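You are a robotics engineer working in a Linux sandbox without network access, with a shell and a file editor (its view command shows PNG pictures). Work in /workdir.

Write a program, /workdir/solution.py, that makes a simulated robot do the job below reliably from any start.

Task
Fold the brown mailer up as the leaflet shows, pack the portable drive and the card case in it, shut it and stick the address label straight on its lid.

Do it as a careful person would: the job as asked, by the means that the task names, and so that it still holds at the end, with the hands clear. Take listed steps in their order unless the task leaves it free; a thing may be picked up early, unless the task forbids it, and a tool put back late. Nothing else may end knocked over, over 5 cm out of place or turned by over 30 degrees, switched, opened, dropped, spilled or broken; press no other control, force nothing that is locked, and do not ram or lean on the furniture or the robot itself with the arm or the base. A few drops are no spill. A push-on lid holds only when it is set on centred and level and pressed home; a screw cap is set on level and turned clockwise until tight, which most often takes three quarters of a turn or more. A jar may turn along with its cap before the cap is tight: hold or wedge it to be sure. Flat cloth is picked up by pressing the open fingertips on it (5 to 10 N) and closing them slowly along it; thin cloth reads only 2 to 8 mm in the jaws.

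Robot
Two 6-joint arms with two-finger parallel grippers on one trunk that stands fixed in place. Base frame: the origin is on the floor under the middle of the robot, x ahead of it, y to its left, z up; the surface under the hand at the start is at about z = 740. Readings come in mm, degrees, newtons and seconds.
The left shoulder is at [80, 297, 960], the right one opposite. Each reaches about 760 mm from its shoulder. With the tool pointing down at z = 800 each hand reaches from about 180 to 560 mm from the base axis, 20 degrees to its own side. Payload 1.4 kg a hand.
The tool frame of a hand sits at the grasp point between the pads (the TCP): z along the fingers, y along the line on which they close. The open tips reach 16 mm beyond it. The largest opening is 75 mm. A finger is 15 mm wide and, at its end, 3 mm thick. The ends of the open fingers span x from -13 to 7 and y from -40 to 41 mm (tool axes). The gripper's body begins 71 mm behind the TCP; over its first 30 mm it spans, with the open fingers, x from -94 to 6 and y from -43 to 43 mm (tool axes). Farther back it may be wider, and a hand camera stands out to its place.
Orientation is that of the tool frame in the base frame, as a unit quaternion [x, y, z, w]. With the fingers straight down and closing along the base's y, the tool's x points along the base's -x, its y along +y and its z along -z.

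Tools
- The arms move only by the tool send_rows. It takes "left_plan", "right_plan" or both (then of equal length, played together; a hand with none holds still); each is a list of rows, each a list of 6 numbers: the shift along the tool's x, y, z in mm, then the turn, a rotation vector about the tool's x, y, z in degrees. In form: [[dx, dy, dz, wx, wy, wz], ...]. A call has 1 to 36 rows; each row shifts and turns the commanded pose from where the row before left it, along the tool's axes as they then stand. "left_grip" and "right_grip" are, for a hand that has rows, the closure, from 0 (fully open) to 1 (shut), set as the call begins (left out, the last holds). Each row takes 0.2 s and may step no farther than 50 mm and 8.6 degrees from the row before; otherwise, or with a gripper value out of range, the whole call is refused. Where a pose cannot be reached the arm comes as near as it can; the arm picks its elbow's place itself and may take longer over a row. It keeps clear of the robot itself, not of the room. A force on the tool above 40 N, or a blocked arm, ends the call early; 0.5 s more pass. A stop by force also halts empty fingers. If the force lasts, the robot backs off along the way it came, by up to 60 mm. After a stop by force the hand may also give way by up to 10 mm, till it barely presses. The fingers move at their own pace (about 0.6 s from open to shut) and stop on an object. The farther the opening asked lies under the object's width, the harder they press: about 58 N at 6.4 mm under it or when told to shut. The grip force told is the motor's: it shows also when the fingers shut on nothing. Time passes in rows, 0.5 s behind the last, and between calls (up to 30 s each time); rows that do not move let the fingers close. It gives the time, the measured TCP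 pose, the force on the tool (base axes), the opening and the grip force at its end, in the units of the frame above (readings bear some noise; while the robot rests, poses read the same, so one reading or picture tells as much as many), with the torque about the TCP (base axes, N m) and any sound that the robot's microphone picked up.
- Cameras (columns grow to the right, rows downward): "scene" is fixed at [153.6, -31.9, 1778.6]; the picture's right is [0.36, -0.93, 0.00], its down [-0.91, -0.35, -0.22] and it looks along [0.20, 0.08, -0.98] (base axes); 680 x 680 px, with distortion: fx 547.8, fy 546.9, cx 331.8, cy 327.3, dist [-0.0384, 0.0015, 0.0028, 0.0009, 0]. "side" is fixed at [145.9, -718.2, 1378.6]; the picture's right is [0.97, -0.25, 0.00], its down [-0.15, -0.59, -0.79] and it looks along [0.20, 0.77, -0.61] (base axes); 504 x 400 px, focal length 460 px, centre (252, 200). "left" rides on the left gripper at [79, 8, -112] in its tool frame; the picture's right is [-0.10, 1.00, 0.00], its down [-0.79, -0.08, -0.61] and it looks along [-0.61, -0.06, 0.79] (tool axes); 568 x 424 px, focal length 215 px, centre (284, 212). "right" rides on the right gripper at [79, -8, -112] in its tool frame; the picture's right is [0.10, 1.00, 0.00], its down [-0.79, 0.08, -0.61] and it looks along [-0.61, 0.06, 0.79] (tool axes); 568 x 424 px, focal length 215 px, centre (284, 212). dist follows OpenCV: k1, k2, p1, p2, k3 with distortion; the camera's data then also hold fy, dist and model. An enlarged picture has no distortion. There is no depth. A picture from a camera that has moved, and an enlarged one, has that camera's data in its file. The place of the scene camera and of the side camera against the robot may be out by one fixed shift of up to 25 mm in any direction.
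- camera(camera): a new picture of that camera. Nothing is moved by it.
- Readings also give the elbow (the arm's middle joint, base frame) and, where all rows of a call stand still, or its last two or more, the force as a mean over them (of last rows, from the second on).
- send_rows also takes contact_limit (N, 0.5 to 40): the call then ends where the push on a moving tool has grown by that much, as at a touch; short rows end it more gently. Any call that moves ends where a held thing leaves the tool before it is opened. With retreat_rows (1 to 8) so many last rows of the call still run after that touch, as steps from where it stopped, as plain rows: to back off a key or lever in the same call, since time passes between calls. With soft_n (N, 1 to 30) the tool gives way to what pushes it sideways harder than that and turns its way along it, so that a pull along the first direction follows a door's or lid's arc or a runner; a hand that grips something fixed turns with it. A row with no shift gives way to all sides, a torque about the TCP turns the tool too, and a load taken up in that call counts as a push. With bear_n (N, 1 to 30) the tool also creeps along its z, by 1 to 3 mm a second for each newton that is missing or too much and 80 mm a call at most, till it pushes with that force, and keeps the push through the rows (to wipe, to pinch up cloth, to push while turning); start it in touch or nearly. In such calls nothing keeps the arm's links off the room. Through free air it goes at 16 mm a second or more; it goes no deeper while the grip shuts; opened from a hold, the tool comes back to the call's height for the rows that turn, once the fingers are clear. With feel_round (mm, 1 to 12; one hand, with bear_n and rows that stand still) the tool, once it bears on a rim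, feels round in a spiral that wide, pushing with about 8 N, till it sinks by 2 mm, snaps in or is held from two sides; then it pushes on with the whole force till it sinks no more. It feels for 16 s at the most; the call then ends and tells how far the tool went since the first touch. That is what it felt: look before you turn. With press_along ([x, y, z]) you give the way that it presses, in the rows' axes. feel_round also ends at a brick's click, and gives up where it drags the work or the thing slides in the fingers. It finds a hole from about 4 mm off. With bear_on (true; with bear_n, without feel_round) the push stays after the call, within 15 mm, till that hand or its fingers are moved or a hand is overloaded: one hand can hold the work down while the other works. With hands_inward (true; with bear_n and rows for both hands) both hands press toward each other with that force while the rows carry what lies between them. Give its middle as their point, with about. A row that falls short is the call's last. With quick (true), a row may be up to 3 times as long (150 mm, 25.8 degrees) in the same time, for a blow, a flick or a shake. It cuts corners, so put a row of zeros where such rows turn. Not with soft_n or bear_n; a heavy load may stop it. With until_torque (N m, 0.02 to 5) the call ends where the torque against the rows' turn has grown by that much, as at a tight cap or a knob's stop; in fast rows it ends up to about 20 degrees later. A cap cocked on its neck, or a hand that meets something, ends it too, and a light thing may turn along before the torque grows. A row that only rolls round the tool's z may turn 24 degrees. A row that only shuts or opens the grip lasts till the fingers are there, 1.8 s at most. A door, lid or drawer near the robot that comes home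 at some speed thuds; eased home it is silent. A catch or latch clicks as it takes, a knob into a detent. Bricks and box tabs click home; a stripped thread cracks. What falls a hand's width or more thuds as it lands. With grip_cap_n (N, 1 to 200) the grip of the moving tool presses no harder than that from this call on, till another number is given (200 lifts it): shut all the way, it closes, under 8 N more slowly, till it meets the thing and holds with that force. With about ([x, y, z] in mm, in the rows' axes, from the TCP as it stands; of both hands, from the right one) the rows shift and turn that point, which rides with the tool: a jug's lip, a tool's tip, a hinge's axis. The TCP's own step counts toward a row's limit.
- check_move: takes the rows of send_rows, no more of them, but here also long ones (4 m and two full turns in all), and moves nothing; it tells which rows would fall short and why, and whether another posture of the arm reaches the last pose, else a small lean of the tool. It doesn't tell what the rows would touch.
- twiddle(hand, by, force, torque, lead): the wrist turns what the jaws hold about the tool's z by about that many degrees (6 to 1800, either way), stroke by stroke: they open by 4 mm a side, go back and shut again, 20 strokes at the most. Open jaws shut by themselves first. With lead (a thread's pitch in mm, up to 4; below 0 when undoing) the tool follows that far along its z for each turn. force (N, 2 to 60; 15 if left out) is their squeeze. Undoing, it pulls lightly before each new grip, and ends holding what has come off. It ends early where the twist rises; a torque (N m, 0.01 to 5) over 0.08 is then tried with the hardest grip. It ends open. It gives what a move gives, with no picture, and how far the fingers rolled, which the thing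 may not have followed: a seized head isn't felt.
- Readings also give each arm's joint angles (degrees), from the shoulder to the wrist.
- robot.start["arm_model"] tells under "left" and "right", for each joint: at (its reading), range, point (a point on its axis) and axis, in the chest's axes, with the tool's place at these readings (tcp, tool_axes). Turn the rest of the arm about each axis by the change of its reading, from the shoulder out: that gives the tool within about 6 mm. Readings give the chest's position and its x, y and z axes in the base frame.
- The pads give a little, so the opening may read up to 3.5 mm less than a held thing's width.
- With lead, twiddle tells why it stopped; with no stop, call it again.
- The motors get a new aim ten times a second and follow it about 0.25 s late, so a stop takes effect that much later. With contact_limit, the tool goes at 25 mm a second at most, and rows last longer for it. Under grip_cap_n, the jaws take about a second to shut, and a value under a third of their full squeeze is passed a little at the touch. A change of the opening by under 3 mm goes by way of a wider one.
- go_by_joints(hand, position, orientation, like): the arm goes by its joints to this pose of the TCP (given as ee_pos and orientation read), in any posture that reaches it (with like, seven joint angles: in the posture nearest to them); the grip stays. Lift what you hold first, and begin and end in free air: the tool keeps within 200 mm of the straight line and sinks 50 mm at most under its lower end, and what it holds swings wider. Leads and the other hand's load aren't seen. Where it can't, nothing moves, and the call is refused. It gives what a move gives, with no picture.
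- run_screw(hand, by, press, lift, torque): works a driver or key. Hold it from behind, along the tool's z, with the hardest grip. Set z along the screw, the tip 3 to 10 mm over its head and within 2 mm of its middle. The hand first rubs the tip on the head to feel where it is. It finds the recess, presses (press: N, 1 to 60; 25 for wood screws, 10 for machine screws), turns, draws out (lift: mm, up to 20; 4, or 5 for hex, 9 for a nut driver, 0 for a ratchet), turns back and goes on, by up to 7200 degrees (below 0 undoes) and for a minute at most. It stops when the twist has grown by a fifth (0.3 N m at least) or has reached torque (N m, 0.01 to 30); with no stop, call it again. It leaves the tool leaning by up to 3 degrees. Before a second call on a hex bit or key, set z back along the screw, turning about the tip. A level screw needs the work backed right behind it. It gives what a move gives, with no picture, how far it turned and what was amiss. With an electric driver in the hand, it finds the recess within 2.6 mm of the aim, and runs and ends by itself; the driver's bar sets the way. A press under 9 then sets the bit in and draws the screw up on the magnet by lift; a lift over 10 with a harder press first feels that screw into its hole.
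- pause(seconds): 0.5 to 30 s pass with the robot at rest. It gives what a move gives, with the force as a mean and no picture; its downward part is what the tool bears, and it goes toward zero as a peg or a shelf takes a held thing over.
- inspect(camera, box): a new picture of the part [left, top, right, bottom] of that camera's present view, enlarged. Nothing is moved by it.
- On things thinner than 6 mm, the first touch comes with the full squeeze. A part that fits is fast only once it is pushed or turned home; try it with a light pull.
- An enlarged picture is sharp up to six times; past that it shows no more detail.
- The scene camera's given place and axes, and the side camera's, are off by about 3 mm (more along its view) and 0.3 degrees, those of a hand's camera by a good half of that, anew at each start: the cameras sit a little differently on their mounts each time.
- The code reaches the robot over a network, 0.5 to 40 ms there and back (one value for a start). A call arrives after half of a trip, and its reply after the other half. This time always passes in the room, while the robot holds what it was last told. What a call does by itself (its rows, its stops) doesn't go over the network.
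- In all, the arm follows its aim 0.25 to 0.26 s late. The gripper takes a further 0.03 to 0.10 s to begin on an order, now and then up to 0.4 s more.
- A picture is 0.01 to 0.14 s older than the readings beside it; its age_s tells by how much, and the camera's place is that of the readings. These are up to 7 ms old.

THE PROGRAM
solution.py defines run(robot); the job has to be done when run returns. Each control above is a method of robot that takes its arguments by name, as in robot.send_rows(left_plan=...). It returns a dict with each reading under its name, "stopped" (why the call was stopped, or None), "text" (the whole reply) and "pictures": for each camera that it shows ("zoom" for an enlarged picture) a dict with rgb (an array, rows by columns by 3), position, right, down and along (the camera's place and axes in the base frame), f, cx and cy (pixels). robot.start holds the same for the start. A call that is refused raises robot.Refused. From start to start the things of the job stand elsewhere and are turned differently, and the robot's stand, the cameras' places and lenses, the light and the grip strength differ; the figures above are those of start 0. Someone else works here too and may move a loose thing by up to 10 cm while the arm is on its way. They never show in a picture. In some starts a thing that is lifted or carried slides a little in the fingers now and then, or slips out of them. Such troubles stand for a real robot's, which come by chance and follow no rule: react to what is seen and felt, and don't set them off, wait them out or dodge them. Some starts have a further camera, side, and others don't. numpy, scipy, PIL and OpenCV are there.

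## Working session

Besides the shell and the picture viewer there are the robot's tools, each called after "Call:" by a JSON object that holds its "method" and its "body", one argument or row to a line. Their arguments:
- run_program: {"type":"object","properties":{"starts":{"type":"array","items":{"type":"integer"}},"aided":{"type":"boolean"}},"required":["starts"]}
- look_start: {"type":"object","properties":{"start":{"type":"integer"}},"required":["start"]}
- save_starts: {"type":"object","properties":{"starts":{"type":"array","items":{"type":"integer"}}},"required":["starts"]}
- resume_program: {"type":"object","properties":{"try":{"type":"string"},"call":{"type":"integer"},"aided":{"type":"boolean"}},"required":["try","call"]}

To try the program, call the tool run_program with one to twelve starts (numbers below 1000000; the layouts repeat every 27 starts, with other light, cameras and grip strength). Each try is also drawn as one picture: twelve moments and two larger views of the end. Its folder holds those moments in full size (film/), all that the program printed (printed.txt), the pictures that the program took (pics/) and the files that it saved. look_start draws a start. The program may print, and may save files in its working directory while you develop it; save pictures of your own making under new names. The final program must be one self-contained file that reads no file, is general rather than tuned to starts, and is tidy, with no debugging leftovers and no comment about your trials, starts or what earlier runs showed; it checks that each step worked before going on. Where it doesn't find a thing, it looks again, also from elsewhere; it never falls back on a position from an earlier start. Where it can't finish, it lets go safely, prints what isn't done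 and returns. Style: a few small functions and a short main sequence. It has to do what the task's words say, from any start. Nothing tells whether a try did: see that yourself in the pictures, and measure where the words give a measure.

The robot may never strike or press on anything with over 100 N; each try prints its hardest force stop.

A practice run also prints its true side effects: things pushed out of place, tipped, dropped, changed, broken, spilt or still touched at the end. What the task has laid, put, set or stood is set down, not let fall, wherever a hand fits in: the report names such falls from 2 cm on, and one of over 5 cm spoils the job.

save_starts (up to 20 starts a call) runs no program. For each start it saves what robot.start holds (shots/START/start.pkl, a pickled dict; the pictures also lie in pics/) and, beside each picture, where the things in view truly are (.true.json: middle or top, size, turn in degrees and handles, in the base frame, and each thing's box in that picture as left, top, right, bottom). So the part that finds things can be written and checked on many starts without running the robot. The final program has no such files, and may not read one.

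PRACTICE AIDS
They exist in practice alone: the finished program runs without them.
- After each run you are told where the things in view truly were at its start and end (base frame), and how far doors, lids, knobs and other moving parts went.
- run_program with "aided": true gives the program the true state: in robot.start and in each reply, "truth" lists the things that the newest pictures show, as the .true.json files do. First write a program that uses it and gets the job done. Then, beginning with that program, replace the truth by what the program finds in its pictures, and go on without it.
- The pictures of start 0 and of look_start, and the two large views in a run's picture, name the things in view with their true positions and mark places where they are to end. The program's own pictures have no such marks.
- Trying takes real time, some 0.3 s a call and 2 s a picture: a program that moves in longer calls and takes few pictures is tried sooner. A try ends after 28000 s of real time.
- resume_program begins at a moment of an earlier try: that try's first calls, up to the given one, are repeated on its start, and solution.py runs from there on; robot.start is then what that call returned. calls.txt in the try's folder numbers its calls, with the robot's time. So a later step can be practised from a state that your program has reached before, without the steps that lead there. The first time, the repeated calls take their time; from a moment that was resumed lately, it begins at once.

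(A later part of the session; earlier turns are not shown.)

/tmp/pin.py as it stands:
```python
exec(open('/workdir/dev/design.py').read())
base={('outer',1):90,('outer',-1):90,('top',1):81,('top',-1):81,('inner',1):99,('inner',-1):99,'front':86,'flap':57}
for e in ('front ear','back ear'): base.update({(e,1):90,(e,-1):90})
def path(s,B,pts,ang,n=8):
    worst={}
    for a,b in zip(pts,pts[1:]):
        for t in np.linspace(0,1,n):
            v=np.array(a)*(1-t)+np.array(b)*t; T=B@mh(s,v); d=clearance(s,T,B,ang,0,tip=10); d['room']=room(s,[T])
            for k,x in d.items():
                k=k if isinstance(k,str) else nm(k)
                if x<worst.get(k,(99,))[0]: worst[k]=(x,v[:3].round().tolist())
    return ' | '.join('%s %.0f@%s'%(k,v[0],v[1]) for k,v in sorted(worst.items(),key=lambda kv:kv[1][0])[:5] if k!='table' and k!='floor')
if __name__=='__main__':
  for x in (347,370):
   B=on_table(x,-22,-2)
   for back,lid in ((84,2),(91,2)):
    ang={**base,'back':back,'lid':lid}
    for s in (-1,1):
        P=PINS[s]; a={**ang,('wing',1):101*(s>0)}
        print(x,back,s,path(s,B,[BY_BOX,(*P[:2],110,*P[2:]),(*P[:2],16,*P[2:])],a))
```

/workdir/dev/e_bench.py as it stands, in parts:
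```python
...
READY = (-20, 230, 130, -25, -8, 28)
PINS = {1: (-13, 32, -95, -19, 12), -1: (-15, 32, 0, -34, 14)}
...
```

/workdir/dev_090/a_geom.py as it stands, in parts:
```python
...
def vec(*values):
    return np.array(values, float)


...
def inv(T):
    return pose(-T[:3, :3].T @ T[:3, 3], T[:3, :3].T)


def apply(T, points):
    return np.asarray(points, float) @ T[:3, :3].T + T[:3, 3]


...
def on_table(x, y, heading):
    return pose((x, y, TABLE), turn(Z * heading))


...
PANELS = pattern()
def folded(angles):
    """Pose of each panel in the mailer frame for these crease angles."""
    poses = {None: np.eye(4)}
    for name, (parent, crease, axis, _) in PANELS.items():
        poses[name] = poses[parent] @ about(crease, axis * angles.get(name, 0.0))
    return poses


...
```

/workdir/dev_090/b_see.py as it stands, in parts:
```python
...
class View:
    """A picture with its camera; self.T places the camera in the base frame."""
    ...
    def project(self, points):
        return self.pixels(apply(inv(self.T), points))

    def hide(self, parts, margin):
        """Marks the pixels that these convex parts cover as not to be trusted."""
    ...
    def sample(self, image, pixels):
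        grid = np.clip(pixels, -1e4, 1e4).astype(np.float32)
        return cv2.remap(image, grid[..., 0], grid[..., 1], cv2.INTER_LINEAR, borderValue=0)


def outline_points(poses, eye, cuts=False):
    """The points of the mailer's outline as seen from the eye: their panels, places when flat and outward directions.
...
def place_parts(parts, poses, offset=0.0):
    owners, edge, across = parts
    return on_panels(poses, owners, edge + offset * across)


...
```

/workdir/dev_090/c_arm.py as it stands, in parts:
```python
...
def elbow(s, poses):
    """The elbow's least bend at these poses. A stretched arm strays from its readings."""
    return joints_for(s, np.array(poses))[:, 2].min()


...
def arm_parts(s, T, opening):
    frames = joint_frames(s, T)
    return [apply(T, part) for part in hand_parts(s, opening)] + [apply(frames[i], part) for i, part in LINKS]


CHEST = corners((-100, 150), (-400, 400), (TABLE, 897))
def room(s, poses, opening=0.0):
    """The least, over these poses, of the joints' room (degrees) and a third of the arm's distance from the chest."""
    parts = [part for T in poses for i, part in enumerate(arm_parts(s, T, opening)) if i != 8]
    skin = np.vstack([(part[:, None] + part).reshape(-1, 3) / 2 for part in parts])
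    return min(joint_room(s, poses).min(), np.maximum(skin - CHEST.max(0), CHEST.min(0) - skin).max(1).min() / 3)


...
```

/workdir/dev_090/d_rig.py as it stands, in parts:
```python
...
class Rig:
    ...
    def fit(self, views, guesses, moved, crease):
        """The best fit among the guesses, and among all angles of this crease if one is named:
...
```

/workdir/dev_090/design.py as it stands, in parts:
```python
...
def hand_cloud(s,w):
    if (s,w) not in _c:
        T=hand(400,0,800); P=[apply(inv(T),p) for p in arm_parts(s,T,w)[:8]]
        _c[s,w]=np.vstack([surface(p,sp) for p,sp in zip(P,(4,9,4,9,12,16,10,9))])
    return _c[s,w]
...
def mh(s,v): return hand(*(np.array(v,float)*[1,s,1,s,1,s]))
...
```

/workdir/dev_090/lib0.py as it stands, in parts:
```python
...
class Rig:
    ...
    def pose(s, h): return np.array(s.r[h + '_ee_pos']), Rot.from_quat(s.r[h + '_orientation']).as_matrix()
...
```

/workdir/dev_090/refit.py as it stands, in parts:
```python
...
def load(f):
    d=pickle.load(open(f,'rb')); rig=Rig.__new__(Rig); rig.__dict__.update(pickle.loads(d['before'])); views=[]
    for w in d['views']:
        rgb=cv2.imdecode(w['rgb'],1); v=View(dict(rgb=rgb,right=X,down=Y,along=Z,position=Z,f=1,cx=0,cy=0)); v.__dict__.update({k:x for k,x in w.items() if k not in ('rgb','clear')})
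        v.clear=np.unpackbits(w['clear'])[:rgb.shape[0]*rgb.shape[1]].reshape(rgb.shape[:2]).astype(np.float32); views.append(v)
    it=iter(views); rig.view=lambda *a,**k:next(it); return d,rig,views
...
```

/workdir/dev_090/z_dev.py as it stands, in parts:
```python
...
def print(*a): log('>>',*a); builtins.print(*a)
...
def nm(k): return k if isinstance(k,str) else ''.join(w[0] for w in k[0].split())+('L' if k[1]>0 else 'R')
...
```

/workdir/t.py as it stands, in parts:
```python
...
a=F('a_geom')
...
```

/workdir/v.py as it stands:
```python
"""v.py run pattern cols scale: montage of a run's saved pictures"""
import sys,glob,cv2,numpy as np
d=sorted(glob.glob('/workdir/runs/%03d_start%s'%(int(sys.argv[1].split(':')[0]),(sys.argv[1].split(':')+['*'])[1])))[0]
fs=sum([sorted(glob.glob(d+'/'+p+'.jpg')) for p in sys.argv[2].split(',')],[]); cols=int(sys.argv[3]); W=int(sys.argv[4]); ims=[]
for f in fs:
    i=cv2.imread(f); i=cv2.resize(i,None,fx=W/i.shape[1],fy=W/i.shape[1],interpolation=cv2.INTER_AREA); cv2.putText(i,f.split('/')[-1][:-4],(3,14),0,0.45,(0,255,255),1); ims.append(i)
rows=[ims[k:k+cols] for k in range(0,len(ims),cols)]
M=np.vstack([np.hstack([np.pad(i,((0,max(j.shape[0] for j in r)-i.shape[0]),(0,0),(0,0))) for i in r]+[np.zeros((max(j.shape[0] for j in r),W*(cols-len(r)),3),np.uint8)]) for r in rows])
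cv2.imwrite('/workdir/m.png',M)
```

```bash
cd /workdir && grep -v "head pan" runs/092_start215/log.txt | sed -E 's/ (t|i|fe|be|o)[LR]=[-0-9]+\(seen [-0-9]+\)//g' | awk '$1>=880 && $1<=925' | cut -c1-160; echo; grep -v "head pan" runs/092_start213/log.txt | sed -E 's/ (t|i|fe|be|o)[LR]=[-0-9]+\(seen [-0-9]+\)//g' | awk '$1>=764 && $1<=925' | cut -c1-160; sed -n 410,424p runs/092_start194/calls.txt; ls runs/092_start194/pics | sed -n 1,5p; python3 v.py 092:194 'r0419*,r0420*,r0422*' 3 640
```

```text
882 look fold_lid q0.91 box 369 -26 -4 err -1 1 -1 wL=101 
892 look pin_load/hold_down q0.87 box 370 -26 -4 err -0 1 -1 
894 swung r at 57 82 124 -87 4 62 lag -3 -4 4 F -2 3 1 w 52.1
896 swung  box 370 -26 -4 err -0 1 0 wR=107 back=89 lid=2 
905 look fold_lid/crimp_wing q0.88 box 370 -26 -4 err -0 1 -1 lid=-2 
907 swung r at 55 73 128 -87 5 64 lag -1 -0 -0 F -1 -0 -0 w 52.3
909 swung  box 370 -26 -4 err -0 1 -1 wR=115 
918 look fold_lid/crimp_wing q0.92 box 371 -25 -3 err -1 0 -1 
925 look fold_lid q0.90 box 371 -24 -3 err -1 1 -1 wR=102 

764 look bend_flap/bring q0.93 box 340 -26 -2 err -0 -1 -0 
775 look pin_load/hold_down q0.94 box 340 -26 -2 err -0 -1 -0 
778 pinched l at 81 51 209 -88 4 42 lag 1 1 1 F 1 1 0 w 2.0
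790 look fold_lid q0.94 box 333 -18 3 err -0 -0 -0 
800 look pin_load/hold_down q0.95 box 333 -19 3 err -0 -1 -0 
802 swung l at 63 81 126 -83 8 63 lag 2 -3 2 F -2 3 -2 w 52.2
804 swung  box 333 -19 3 err 1 -1 -0 wL=100 lid=-10 
813 look fold_lid/crimp_wing q0.96 box 333 -21 3 err -0 -2 -0 
820 look fold_lid q0.91 box 333 -19 3 err -0 -0 -0 
830 look pin_load/hold_down q0.88 box 333 -19 3 err -0 -0 -0 
832 swung r at 73 80 126 -83 8 63 lag -7 -4 3 F 1 4 1 w 52.6
834 swung  box 333 -19 3 err 1 -1 -0 wR=11 back=91 lid=13 
843 look fold_lid/crimp_wing q0.79 box 333 -19 2 err 1 -1 0 lid=2(seen -3) 
850 look fold_lid q0.88 box 333 -19 2 err 1 -1 0 
859 look pin_load/hold_down q0.86 box 333 -19 2 err 1 -1 0 
861 swung r at 48 81 123 -91 -0 62 lag -2 -4 3 F -1 3 -0 w 52.4
863 swung  box 333 -19 2 err 1 -1 0 wR=104 
872 look fold_lid/crimp_wing q0.86 box 333 -19 3 err 1 -1 1 lid=-2 
879 look fold_lid q0.88 box 333 -19 2 err 1 -1 0 wL=101(seen 105) wR=101 
888 look tuck_lid/back_stop q0.93 box 333 -19 3 err 1 -1 1 
891 (75, np.float64(62.81386062322835), 30) l at 17 -22 189 -84 8 58 lag -1 2 -3 F 2 1 2 w 45.6
892 (58, np.float64(66.81386062322835), 30) l at -12 -23 165 -86 8 54 lag -3 4 -6 F 3 -2 2 w 45.7
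893 (47, np.float64(71.81386062322835), 30) l at -28 -23 143 -87 5 50 lag -1 5 -6 F -0 0 2 w 45.7
894 (41, 88, 30) l at -27 -20 125 -90 -2 48 lag 4 5 -4 F -1 -1 4 w 46.1
895 (36, 104, 30) l at -19 -19 113 -92 -6 46 lag 12 3 -1 F -5 2 2 w 46.1
896 (29, 106, 30) l at -21 -19 103 -95 -11 45 lag 13 3 2 F -1 -1 2 w 46.1
897 (22, 106, 30) l at -24 -20 94 -98 -18 44 lag 11 3 2 F -4 3 2 w 46.1
898 (14, 100, 28) l at -29 -20 85 -99 -23 43 lag 5 3 -2 F -1 0 4 w 45.8
899 (8, 88, 16) l at -36 -26 81 -96 -13 42 lag -7 6 -8 F -0 1 4 w 45.8
900 (3, 86, 6) l at -37 -25 75 -93 -6 40 lag -3 6 -5 F -1 0 3 w 45.7
901 (-3, 86, -4) l at -37 -26 69 -90 0 38 lag -2 6 -5 F -1 1 2 w 45.7
911 look shut q0.89 box 340 -17 1 err 1 -0 1 wL=101(seen 91) wR=101(seen 92) 
924 gap -2.2 l at -43 0 63 3 -8 28 lag -1 14 -11 F -0 1 9 w 0.0
410 612.8 s camera
411 612.8 s inspect
412 616.0 s send_rows
413 616.9 s send_rows
414 617.6 s send_rows
415 618.4 s send_rows
416 619.1 s send_rows
417 619.9 s send_rows
418 621.2 s send_rows
419 621.2 s camera
420 621.3 s inspect
421 625.9 s send_rows
422 626.0 s inspect
423 627.5 s send_rows
424 630.3 s send_rows
000_left.json
000_left.png
000_right.json
000_right.png
000_scene.json
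```

View /workdir/m.png

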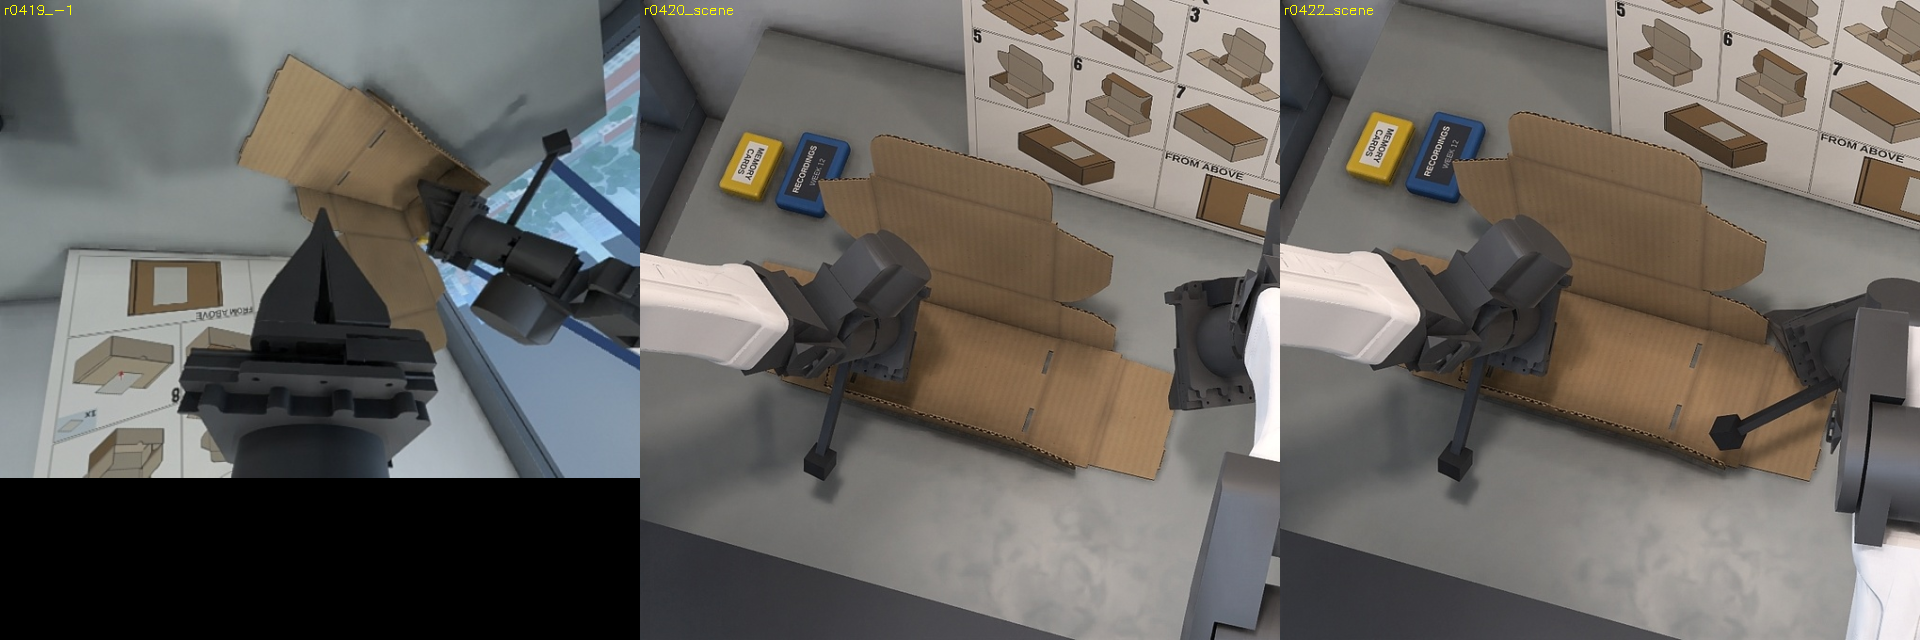

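```bash
cd /workdir && python3 v.py 092:215 'o0904*,o0905*,o0924*,o0925*' 4 480 && cp m.png m2.png && python3 v.py 092:213 'o0842*,o0843*,o0849*,o0850*' 4 480 && python3 -c "
import cv2,numpy as np
cv2.imwrite('m.png',np.vstack([cv2.imread('m2.png'),cv2.imread('m.png')]))"; cat dev/refit.py; sed -n 60,150p dev/b_see.py
```

```text
"""refit.py RUN[:START] [pattern]: repeats the saved looks with the present code"""
import glob,sys,time
for f in sorted(glob.glob('/workdir/dev/[a-h]_*.py'))+['/workdir/dev/util.py']: exec(open(f).read())
src=open('/workdir/dev/z_dev.py').read(); exec(src[src.index('def nm('):src.index('def caller')]); exec(src[src.index('def overlay'):src.index('def state')])
def load(f):
    d=pickle.load(open(f,'rb')); rig=Rig.__new__(Rig); rig.__dict__.update(pickle.loads(d['before'])); views=[]
    for w in d['views']:
        rgb=cv2.imdecode(w['rgb'],1); v=View(dict(rgb=rgb,right=X,down=Y,along=Z,position=Z,f=1,cx=0,cy=0)); v.__dict__.update({k:x for k,x in w.items() if k not in ('rgb','clear')})
        v.clear=np.unpackbits(w['clear'])[:rgb.shape[0]*rgb.shape[1]].reshape(rgb.shape[:2]).astype(np.float32); views.append(v)
    it=iter(views); rig.view=lambda *a,**k:next(it); return d,rig,views
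if __name__=='__main__':
    run,st=(sys.argv[1].split(':')+['*'])[:2]; pat=sys.argv[2].split(',') if len(sys.argv)>2 else ['*']; out=[]
    for f in sorted(sum([glob.glob('/workdir/runs/%03d_start%s/look%s.pkl'%(int(run),st,p)) for p in pat],[])):
        d,rig,views=load(f)
        if os.environ.get('SEE') and len(views)<3: continue
        t=time.time(); ok=rig.look([v.camera for v in views],*d['a'],**d['kw']); m=d['m']
        bad=['%s=%.0f(%.0f)'%(nm(k),a,rig.angles[k]) for k,a in d['ta'].items() if abs(a-rig.angles[k])>float(os.environ.get('TOL',2.5))]
        if bad or not ok or rig.share<.7 or not os.environ.get('Q'): print(f.split('/')[-2][9:],f[-8:-4],d['caller'][-14:],'q%.2f'%rig.share,'%.1fs'%(time.time()-t),' '.join(bad))
        if os.environ.get('PIC'): out+=[overlay(rig,v) for v in views]
    if out: tile([cv2.resize(i,None,fx=568/i.shape[1],fy=568/i.shape[1]) for i in out],3)
    across = unit(across) * np.where(np.sum(across * outward, 1) < 0, -1, 1)[:, None]
    edge = points + HALF * np.sign(across[:, 2:]) * Z * (not cuts)
    if cuts:
        shown &= cut & (np.sum(rays * outward, 1) < -0.55) & (on_panels(poses, owners, edge)[:, 2] > 8)
    for out, before, card in [(0, 1, False)] if cuts else [(1, np.inf, False), (4, np.inf, False), (-4, np.inf, True)]:
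        shown[shown] = covered(poses, eye, on_panels(poses, owners[shown], (edge + out * across)[shown]), before) == card
    return owners[shown], edge[shown], across[shown]


def place_parts(parts, poses, offset=0.0):
    owners, edge, across = parts
    return on_panels(poses, owners, edge + offset * across)


def find_edges(view, at, normal, span):
    """Along each normal: how far off the step from card to no card lies, and whether there is one."""
    steps = np.arange(-span - 2, span + 2.01, 0.5)
    line = at[:, None] + steps[:, None] * normal[:, None]
    profile = view.sample(view.warmth, line)
    drop = profile[:, :-8] - profile[:, 8:]
    drop[(drop > 1.3)] = 0
    best = np.argmax(drop * (1 - 0.3 * np.abs(steps[4:-4]) / span), 1)
    rows = np.arange(len(at))[:, None]
    window = profile[rows, best[:, None] + np.arange(9)]
    slope = np.maximum(window[:, :-1] - window[:, 1:], 0) ** 2 + 1e-12
    shift = steps[best] + 0.25 + 0.5 * (slope @ np.arange(8)) / slope.sum(1)
    visible = view.sample(view.clear, line).min(1) > 0.99
    return shift, visible & (drop[rows[:, 0], best] > 0.2), visible


def find_cuts(view, at, normal, span):
    """Along each normal: how far off a cut edge lies, as a dark line or the zigzag of its flutes, and whether there is one."""
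    steps = np.arange(-span - 3, span + 3.01, 0.5)
    line = at[:, None] + steps[:, None] * normal[:, None]
    along = normal[:, None, ::-1] * (1, -1)
    light = np.array([view.sample(view.light, line + side * along) for side in np.arange(-3.5, 4)])
    dark, rough = (profile[:, 6:-6] - np.maximum(profile[:, :-12], profile[:, 12:])
                   for profile in (-light.mean(0), np.abs(np.diff(light, 2, axis=0)).mean(0)))
    ridge = np.maximum(dark, 0) + 6 * rough
    best = np.argmax(ridge * (1 - 0.3 * np.abs(steps[6:-6]) / span), 1)
    visible = view.sample(view.clear, line).min(1) > 0.99
    return steps[6:-6][best], visible & (ridge[np.arange(len(at)), best] > 0.12), visible


def match_outline(views, places, poses, span):
    """Seeks the mailer's edges within this many pixels of where they should be; places are its poses in the cameras.
    Returns the matches and how many points were sought."""
    matches, sought = [], 0
    for (i, view), finder in product(enumerate(views), (find_edges, find_cuts)):
        parts = outline_points(poses, inv(places[i])[:3, 3], finder is find_cuts)
        if len(parts[0]):
            at, beside = (view.pixels(apply(places[i], place_parts(parts, poses, out))) for out in (0, 1))
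            normal = unit(beside - at)
            shift, good, visible = finder(view, at, normal, span)
            matches.append((i, parts, good, normal, np.sum(at * normal, 1) + shift))
            sought += visible.sum()
    return matches, max(sought, 20)


def evidence_of(found, sought):
    return found - 1.5 * (sought - found)


def rough_evidence(views, places, poses):
    matches, sought = match_outline(views, places, poses, 3)
    return evidence_of(sum(match[2].sum() for match in matches), sought)


def fit_outline(views, model, prior, spans, start):
    """Fits model(x) -> (the mailer's pose in each camera, its panels' poses) to the outline; x has mean 0 and this prior.
    Returns the evidence for the fit, the share of the outline that was found, x and its covariance."""
    x, firmness = np.array(start, float), np.linalg.inv(prior)
    for span in spans:
        matches, sought = match_outline(views, *model(x), span)

        def misses(y):
            places, poses = model(y)
            return np.concatenate([(np.sum(views[i].pixels(apply(places[i], place_parts(parts, poses))) * normal, 1) - aim)[good]
                                   for i, parts, good, normal, aim in matches] + [[]])

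        miss = misses(x)
        J = np.stack([(misses(x + 0.1 * d) - miss) / 0.1 for d in np.eye(len(x))], 1)
        step = np.zeros(len(x))
        for scale in (span / 2, span / 3, span / 4, span / 4):
            weight = 0.5 / (1 + ((miss + J @ step) / scale) ** 2) ** 2
            information = J.T @ (weight[:, None] * J) + firmness
            step = -np.linalg.solve(information, J.T @ (weight * miss) + firmness @ x)
        x = x + step
    found = np.sum(np.abs(miss + J @ step) < 1.2)
    return evidence_of(found, sought), found / sought, x, np.linalg.inv(information)
```

View /workdir/m.png

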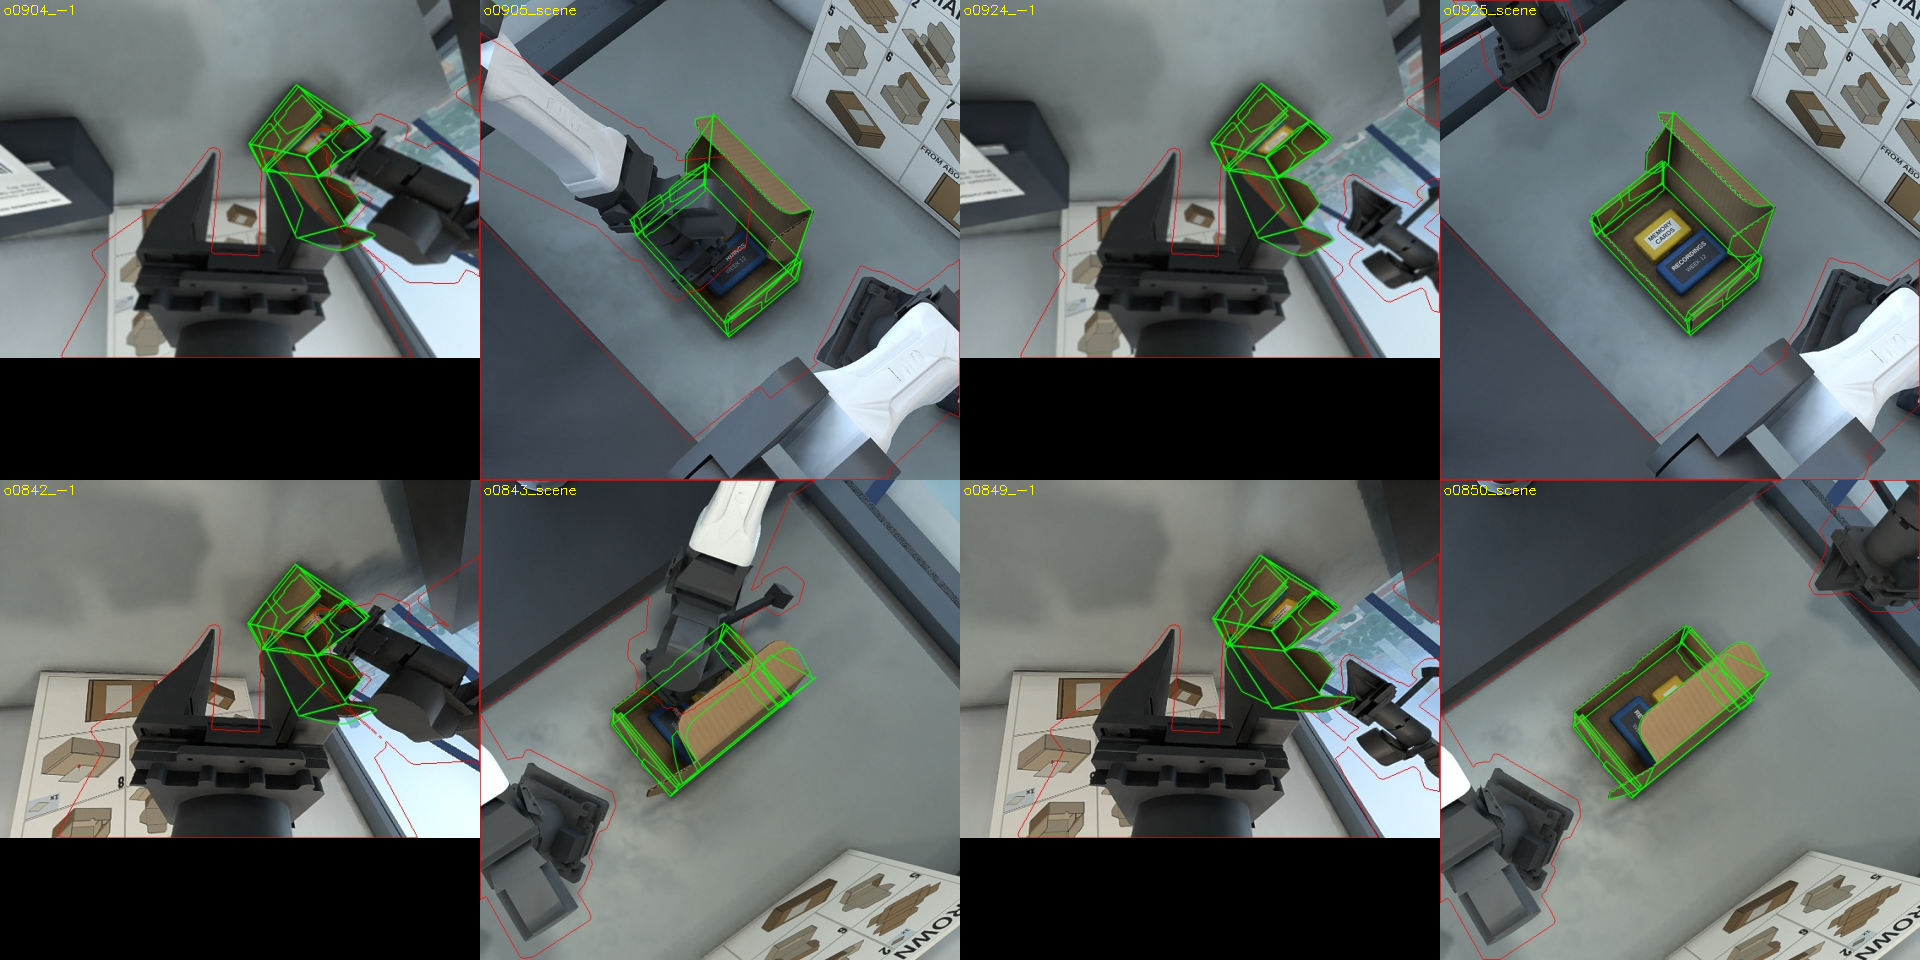

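```bash
cd /workdir && sed -n 13,60p dev/b_see.py; cat > /tmp/marg.py <<'E'
__name__='x'; exec(open('/workdir/dev/refit.py').read())
import sys
for f in sorted(glob.glob('/workdir/runs/09[12]_start*/look*.pkl'))[int(sys.argv[1])::2]:
    d=pickle.load(open(f,'rb')); cr=d['kw'].get('crease')
    if not (cr and cr[0]=='wing' and pickle.loads(d['before'])['job']==6): continue
    d,rig,views=load(f); g=d['a'][0]
    ev=[rig.fit(views,[{**g,cr:a}],d['kw'].get('moved',3),None) for a in (100,10)]
    print(f.split('/')[-2][4:],f[-8:-4],len(views),nm(cr),'true',d['ta'].get(cr),'margin %.0f'%(ev[0][0]-ev[1][0]),'-> %.0f %.0f'%(ev[0][4][cr],ev[1][4][cr]),flush=True)
E
(python3 /tmp/marg.py 0 > /tmp/p1.txt 2>&1 &  python3 /tmp/marg.py 1 > /tmp/p2.txt 2>&1; wait); cat /tmp/p1.txt /tmp/p2.txt | sort | awk '{printf "%s %s %s t%s m%s | ", $1,$3,$4,$6,$8; if(NR%5==0)print ""}'
```

```text
class View:
    """A picture with its camera; self.T places the camera in the base frame."""

    def __init__(self, picture):
        self.rgb = picture["rgb"]
        axes = np.stack([picture["right"], picture["down"], picture["along"]], 1)
        self.T = pose(picture["position"], Rotation.from_matrix(axes).as_matrix())
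        self.f = vec(picture["f"], picture.get("fy", picture["f"]))
        self.centre = vec(picture["cx"], picture["cy"]) - 0.5
        self.dist = picture.get("dist", np.zeros(5))
        self.log = np.log(cv2.GaussianBlur(self.rgb.astype(np.float32), (0, 0), 0.7) + 6)
        self.warmth, self.light = self.log[..., 0] - self.log[..., 2], self.log[..., :2].mean(-1)
        self.clear = np.ones(self.rgb.shape[:2], np.float32)

    def pixels(self, seen):
        """Pixels of points given in the camera's own frame."""
        x, y = (seen[..., i] / np.maximum(seen[..., 2], 1.0) for i in (0, 1))
        k1, k2, p1, p2, k3 = self.dist
        r = np.minimum(x * x + y * y, 2.0)
        gain = 1 + k1 * r + k2 * r ** 2 + k3 * r ** 3
        bent = [x * gain + 2 * p1 * x * y + p2 * (r + 2 * x * x), y * gain + p1 * (r + 2 * y * y) + 2 * p2 * x * y]
        return np.stack(bent, -1) * self.f + self.centre

    def project(self, points):
        return self.pixels(apply(inv(self.T), points))

    def hide(self, parts, margin):
        """Marks the pixels that these convex parts cover as not to be trusted."""
        for part in parts:
            seen = apply(inv(self.T), part)
            if (seen[:, 2] > 20).sum() > 2:
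                hull = cv2.convexHull(np.clip(self.pixels(seen[seen[:, 2] > 20]), -5e3, 5e3).astype(np.int32))
                cv2.fillConvexPoly(self.clear, hull, 0)
                cv2.polylines(self.clear, [hull], True, 0, 2 * margin)

    def sample(self, image, pixels):
        grid = np.clip(pixels, -1e4, 1e4).astype(np.float32)
        return cv2.remap(image, grid[..., 0], grid[..., 1], cv2.INTER_LINEAR, borderValue=0)


def outline_points(poses, eye, cuts=False):
    """The points of the mailer's outline as seen from the eye: their panels, places when flat and outward directions.
    With cuts, the points of the raised cut edges that face the eye instead."""
    owners, points, outward, cut = RIM
    rays = unit(points - np.array([apply(inv(poses[name]), eye) for name in PANELS])[owners])
    across = np.cross(rays, np.cross(Z, outward))
    shown = np.linalg.norm(across, axis=1) > 0.5
    across = unit(across) * np.where(np.sum(across * outward, 1) < 0, -1, 1)[:, None]
start136 3 wL t101.1 m70 | start136 3 wR t101.7 m65 | start137 3 wL tNone m120 | start137 3 wR t103.5 m111 | start142 3 wL t100.4 m90 | 
start142 3 wR t100.7 m83 | start149 3 wL t100.9 m89 | start149 3 wR t100.8 m90 | start151 3 wL t100.7 m42 | start151 3 wL t100.8 m65 | 
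start151 3 wR t100.9 m71 | start158 3 wL t16.1 m-112 | start158 3 wL t16.0 m-132 | start158 3 wL t16.0 m-141 | start159 3 wL t101.1 m150 | 
start159 3 wR t101.6 m138 | start160 3 wL t101.1 m104 | start160 3 wR t101.3 m78 | start161 3 wL t100.3 m122 | start161 3 wR t101.8 m81 | 
start185 3 wL t100.5 m110 | start185 3 wR t101.9 m68 | start186 3 wL t100.9 m70 | start186 3 wR t101.2 m77 | start188 3 wL t101.3 m116 | 
start188 3 wR t101.4 m75 | start189 2 wL tNone m122 | start189 3 wL t101.0 m133 | start189 2 wR tNone m80 | start189 3 wR t100.7 m114 | 
start191 2 wL tNone m76 | start191 3 wL t102.8 m43 | start191 2 wR tNone m54 | start191 3 wR t101.0 m96 | start194 2 wL tNone m106 | 
start194 3 wL t100.6 m118 | start194 2 wR tNone m56 | start194 3 wR t101.1 m88 | start195 2 wL tNone m51 | start195 3 wL t100.6 m90 | 
start195 2 wR tNone m32 | start195 3 wR t100.6 m105 | start196 2 wL tNone m98 | start196 3 wL t101.0 m120 | start196 2 wR tNone m29 | 
start196 3 wR t100.9 m117 | start205 2 wL tNone m62 | start205 3 wL t102.1 m69 | start205 2 wR tNone m62 | start205 3 wR t102.3 m107 | 
start207 2 wL tNone m70 | start207 3 wL t98.5 m72 | start207 2 wR tNone m54 | start207 3 wR t101.3 m122 | start211 2 wL tNone m100 | 
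start211 3 wL t101.0 m112 | start211 2 wR tNone m50 | start211 3 wR t100.5 m67 | start212 2 wL tNone m80 | start212 3 wL t103.0 m76 | 
start212 2 wR tNone m46 | start212 3 wR t101.7 m45 | start213 2 wL tNone m92 | start213 3 wL t101.7 m88 | start213 2 wR tNone m12 | 
start213 3 wR t10.8 m136 | start213 2 wR tNone m26 | start213 3 wR t101.0 m62 | start214 2 wL tNone m118 | start214 3 wL t100.4 m118 | 
start214 2 wR tNone m15 | start214 3 wR t101.4 m58 | start215 2 wL tNone m94 | start215 3 wL t101.0 m77 | start215 2 wR tNone m16 | 
start215 2 wR tNone m38 | start215 3 wR t101.8 m84 | 
```

```bash
cd /workdir && cat > /tmp/view.py <<'E'
__name__='x'; exec(open('/tmp/pin.py').read())
def cam(s,T,w,other):
    R=T[:3,:3]; v=View.__new__(View); ax=np.array([[-0.1*s,1,0],[-0.79,-0.08*s,-0.61],[-0.61,-0.06*s,0.79]]).T
    v.T=T@pose((79,8*s,-112),Rotation.from_matrix(ax).as_matrix()); v.f=vec(215,215); v.centre=vec(284,212); v.dist=np.zeros(5); v.clear=np.ones((424,568),np.float32)
    v.hide(arm_parts(s,T,w)[:6],5); v.hide(arm_parts(-s,other,0),5); v.hide([CHEST],5); return v
names=list(PANELS)
def counts(s,B,P,w=0):
    T=B@mh(s,P); v=cam(s,T,w,B@mh(-s,(*PINS[-s][:2],16,*PINS[-s][2:]))); out=[]
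    for wing,back in ((10,91),(100,85)):
        poses=folded({**base,'back':back,'lid':0,('wing',s):wing,('wing',-s):101*(s<0)}); eye=apply(inv(B),v.T[:3,3])
        for cuts in (False,True):
            parts=outline_points(poses,eye,cuts)
            if not len(parts[0]): out.append(0); continue
            px=v.project(apply(B,place_parts(parts,poses))); ok=(parts[0]==names.index(('wing',s)))
            for d in ((0,0),(6,0),(-6,0),(0,6),(0,-6)): ok&=v.sample(v.clear,(px+d)[None])[0]>.99
            out.append(int(ok.sum()))
    return out
Bs=[on_table(345,-22,2),on_table(372,-22,-10)]
s=int(sys.argv[1])
for P,w in ((READY,42),(READY,0)): print(P,w,[counts(s,B,P,w) for B in Bs])
res=[]; rng=np.random.default_rng(1); import time; t=time.time()
while time.time()-t<70:
    P=tuple(int(x) for x in rng.uniform((-60,170,110,-100,-35,0),(80,280,220,40,15,65))//5*5)
    Ts=[B@mh(s,P) for B in Bs]
    if room(s,Ts)<8 or elbow(s,Ts)<50: continue
    if apply(inv(Bs[0])@Ts[0],hand_cloud(s,0))[:,2].min()<105: continue
    c=[counts(s,B,P) for B in Bs]; res.append((min(min(a[0]+.5*a[1],a[2]+.5*a[3]) for a in c),P,c))
print(len(res))
for r in sorted(res,reverse=True)[:12]: print(r)
E
(python3 /tmp/view.py 1 > /tmp/p1.txt 2>&1 &  python3 /tmp/view.py -1 > /tmp/p2.txt 2>&1; wait); cat /tmp/p1.txt /tmp/p2.txt
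```

```text
(-20, 230, 130, -25, -8, 28) 42 [[0, 0, 0, 0], [0, 0, 0, 0]]
(-20, 230, 130, -25, -8, 28) 0 [[0, 0, 0, 0], [0, 0, 0, 0]]
2162
(31.5, (30, 175, 165, 30, -25, 5), [[29, 11, 22, 19], [29, 11, 22, 19]])
(31.5, (15, 180, 205, 30, -35, 5), [[29, 11, 22, 19], [29, 11, 22, 19]])
(31.5, (0, 170, 200, 15, -30, 5), [[29, 11, 22, 19], [29, 11, 22, 19]])
(31.5, (-15, 170, 195, 5, -15, 0), [[26, 11, 22, 19], [26, 11, 22, 19]])
(31.5, (-20, 180, 205, 5, -15, 0), [[29, 11, 22, 19], [29, 11, 22, 19]])
(31.5, (-20, 180, 200, 20, -15, 5), [[29, 11, 22, 19], [29, 11, 22, 19]])
(31.5, (-30, 170, 190, 30, -25, 10), [[29, 11, 22, 19], [29, 11, 22, 19]])
(31.5, (-40, 175, 210, 30, -15, 0), [[29, 11, 22, 19], [29, 11, 22, 19]])
(31.5, (-45, 210, 215, 35, -35, 5), [[29, 7, 22, 19], [29, 7, 22, 19]])
(31.5, (-50, 210, 175, 35, -10, 0), [[29, 11, 22, 19], [29, 11, 22, 19]])
(31.5, (-50, 185, 215, 20, -30, 15), [[29, 11, 22, 19], [29, 11, 22, 19]])
(31.0, (-5, 220, 195, 35, -25, 5), [[28, 11, 22, 18], [28, 11, 22, 18]])
(-20, 230, 130, -25, -8, 28) 42 [[0, 0, 0, 0], [0, 0, 0, 0]]
(-20, 230, 130, -25, -8, 28) 0 [[0, 0, 1, 0], [0, 0, 1, 0]]
2076
(31.5, (30, 175, 165, 30, -25, 5), [[29, 11, 22, 19], [29, 11, 22, 19]])
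(31.5, (15, 180, 205, 30, -35, 5), [[29, 11, 22, 19], [29, 11, 22, 19]])
(31.5, (0, 170, 200, 15, -30, 5), [[29, 11, 22, 19], [29, 11, 22, 19]])
(31.5, (-20, 180, 205, 5, -15, 0), [[29, 11, 22, 19], [29, 11, 22, 19]])
(31.5, (-20, 180, 200, 20, -15, 5), [[29, 11, 22, 19], [29, 11, 22, 19]])
(31.5, (-30, 170, 190, 30, -25, 10), [[29, 11, 22, 19], [29, 11, 22, 19]])
(31.5, (-40, 175, 210, 30, -15, 0), [[29, 11, 22, 19], [29, 11, 22, 19]])
(31.5, (-45, 210, 215, 35, -35, 5), [[29, 7, 22, 19], [29, 7, 22, 19]])
(31.5, (-50, 210, 175, 35, -10, 0), [[29, 11, 22, 19], [29, 11, 22, 19]])
(31.5, (-50, 185, 215, 20, -30, 15), [[29, 11, 22, 19], [29, 11, 22, 19]])
(31.5, (-50, 175, 210, 20, -15, 15), [[27, 11, 22, 19], [27, 11, 22, 19]])
(31.0, (-5, 220, 195, 35, -25, 5), [[28, 11, 22, 18], [28, 11, 22, 18]])
```

```bash
cd /workdir && ls && wc -l dev/*.py
```

```text
blocks.pkl
build.py
cal.pkl
cala.pkl
calb.pkl
cl.py
dev
dev_089
dev_090
dev_ctx12
dev_ctx14
dev_ctx15
dev_ctx8
ed.py
ends.py
final_090.py
geo.py
leaf.pkl
lg.sh
m.png
m2.png
mk.sh
mont.py
p.sh
pics
rect.py
runs
seq.py
shots
show.py
solution.py
st.py
start0
t.py
t2.py
t3.py
tab.py
v.py
   190 dev/a_geom.py
   216 dev/b_see.py
     8 dev/blockeval.py
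    21 dev/blockset.py
   176 dev/c_arm.py
    27 dev/calfit.py
    18 dev/calset.py
   235 dev/d_rig.py
    93 dev/design.py
    35 dev/dry.py
    11 dev/e1.py
    22 dev/e2.py
    34 dev/e3.py
    15 dev/e3b.py
    23 dev/e4.py
    21 dev/e5.py
    23 dev/e6.py
   318 dev/e_bench.py
    21 dev/evalsee.py
   314 dev/f_fold.py
   299 dev/g_lid.py
    19 dev/h_main.py
    20 dev/l1.py
    18 dev/l2.py
    23 dev/l3.py
    11 dev/lab.py
    70 dev/lib0.py
    93 dev/mock.py
    11 dev/p1.py
     9 dev/p2.py
     8 dev/reach.py
    20 dev/refit.py
    32 dev/s1.py
    42 dev/s2.py
     6 dev/s3.py
    21 dev/stages.py
    34 dev/util.py
    21 dev/x1.py
    23 dev/x2.py
    23 dev/x3.py
    15 dev/x4.py
    35 dev/x5.py
    52 dev/x6.py
    34 dev/x7.py
    16 dev/x8.py
     8 dev/x9.py
    14 dev/y1.py
    26 dev/y2.py
    22 dev/y3.py
    19 dev/y4.py
    18 dev/y5.py
    17 dev/y6.py
    27 dev/z1.py
    17 dev/z2.py
   103 dev/z_dev.py
  3047 total
```

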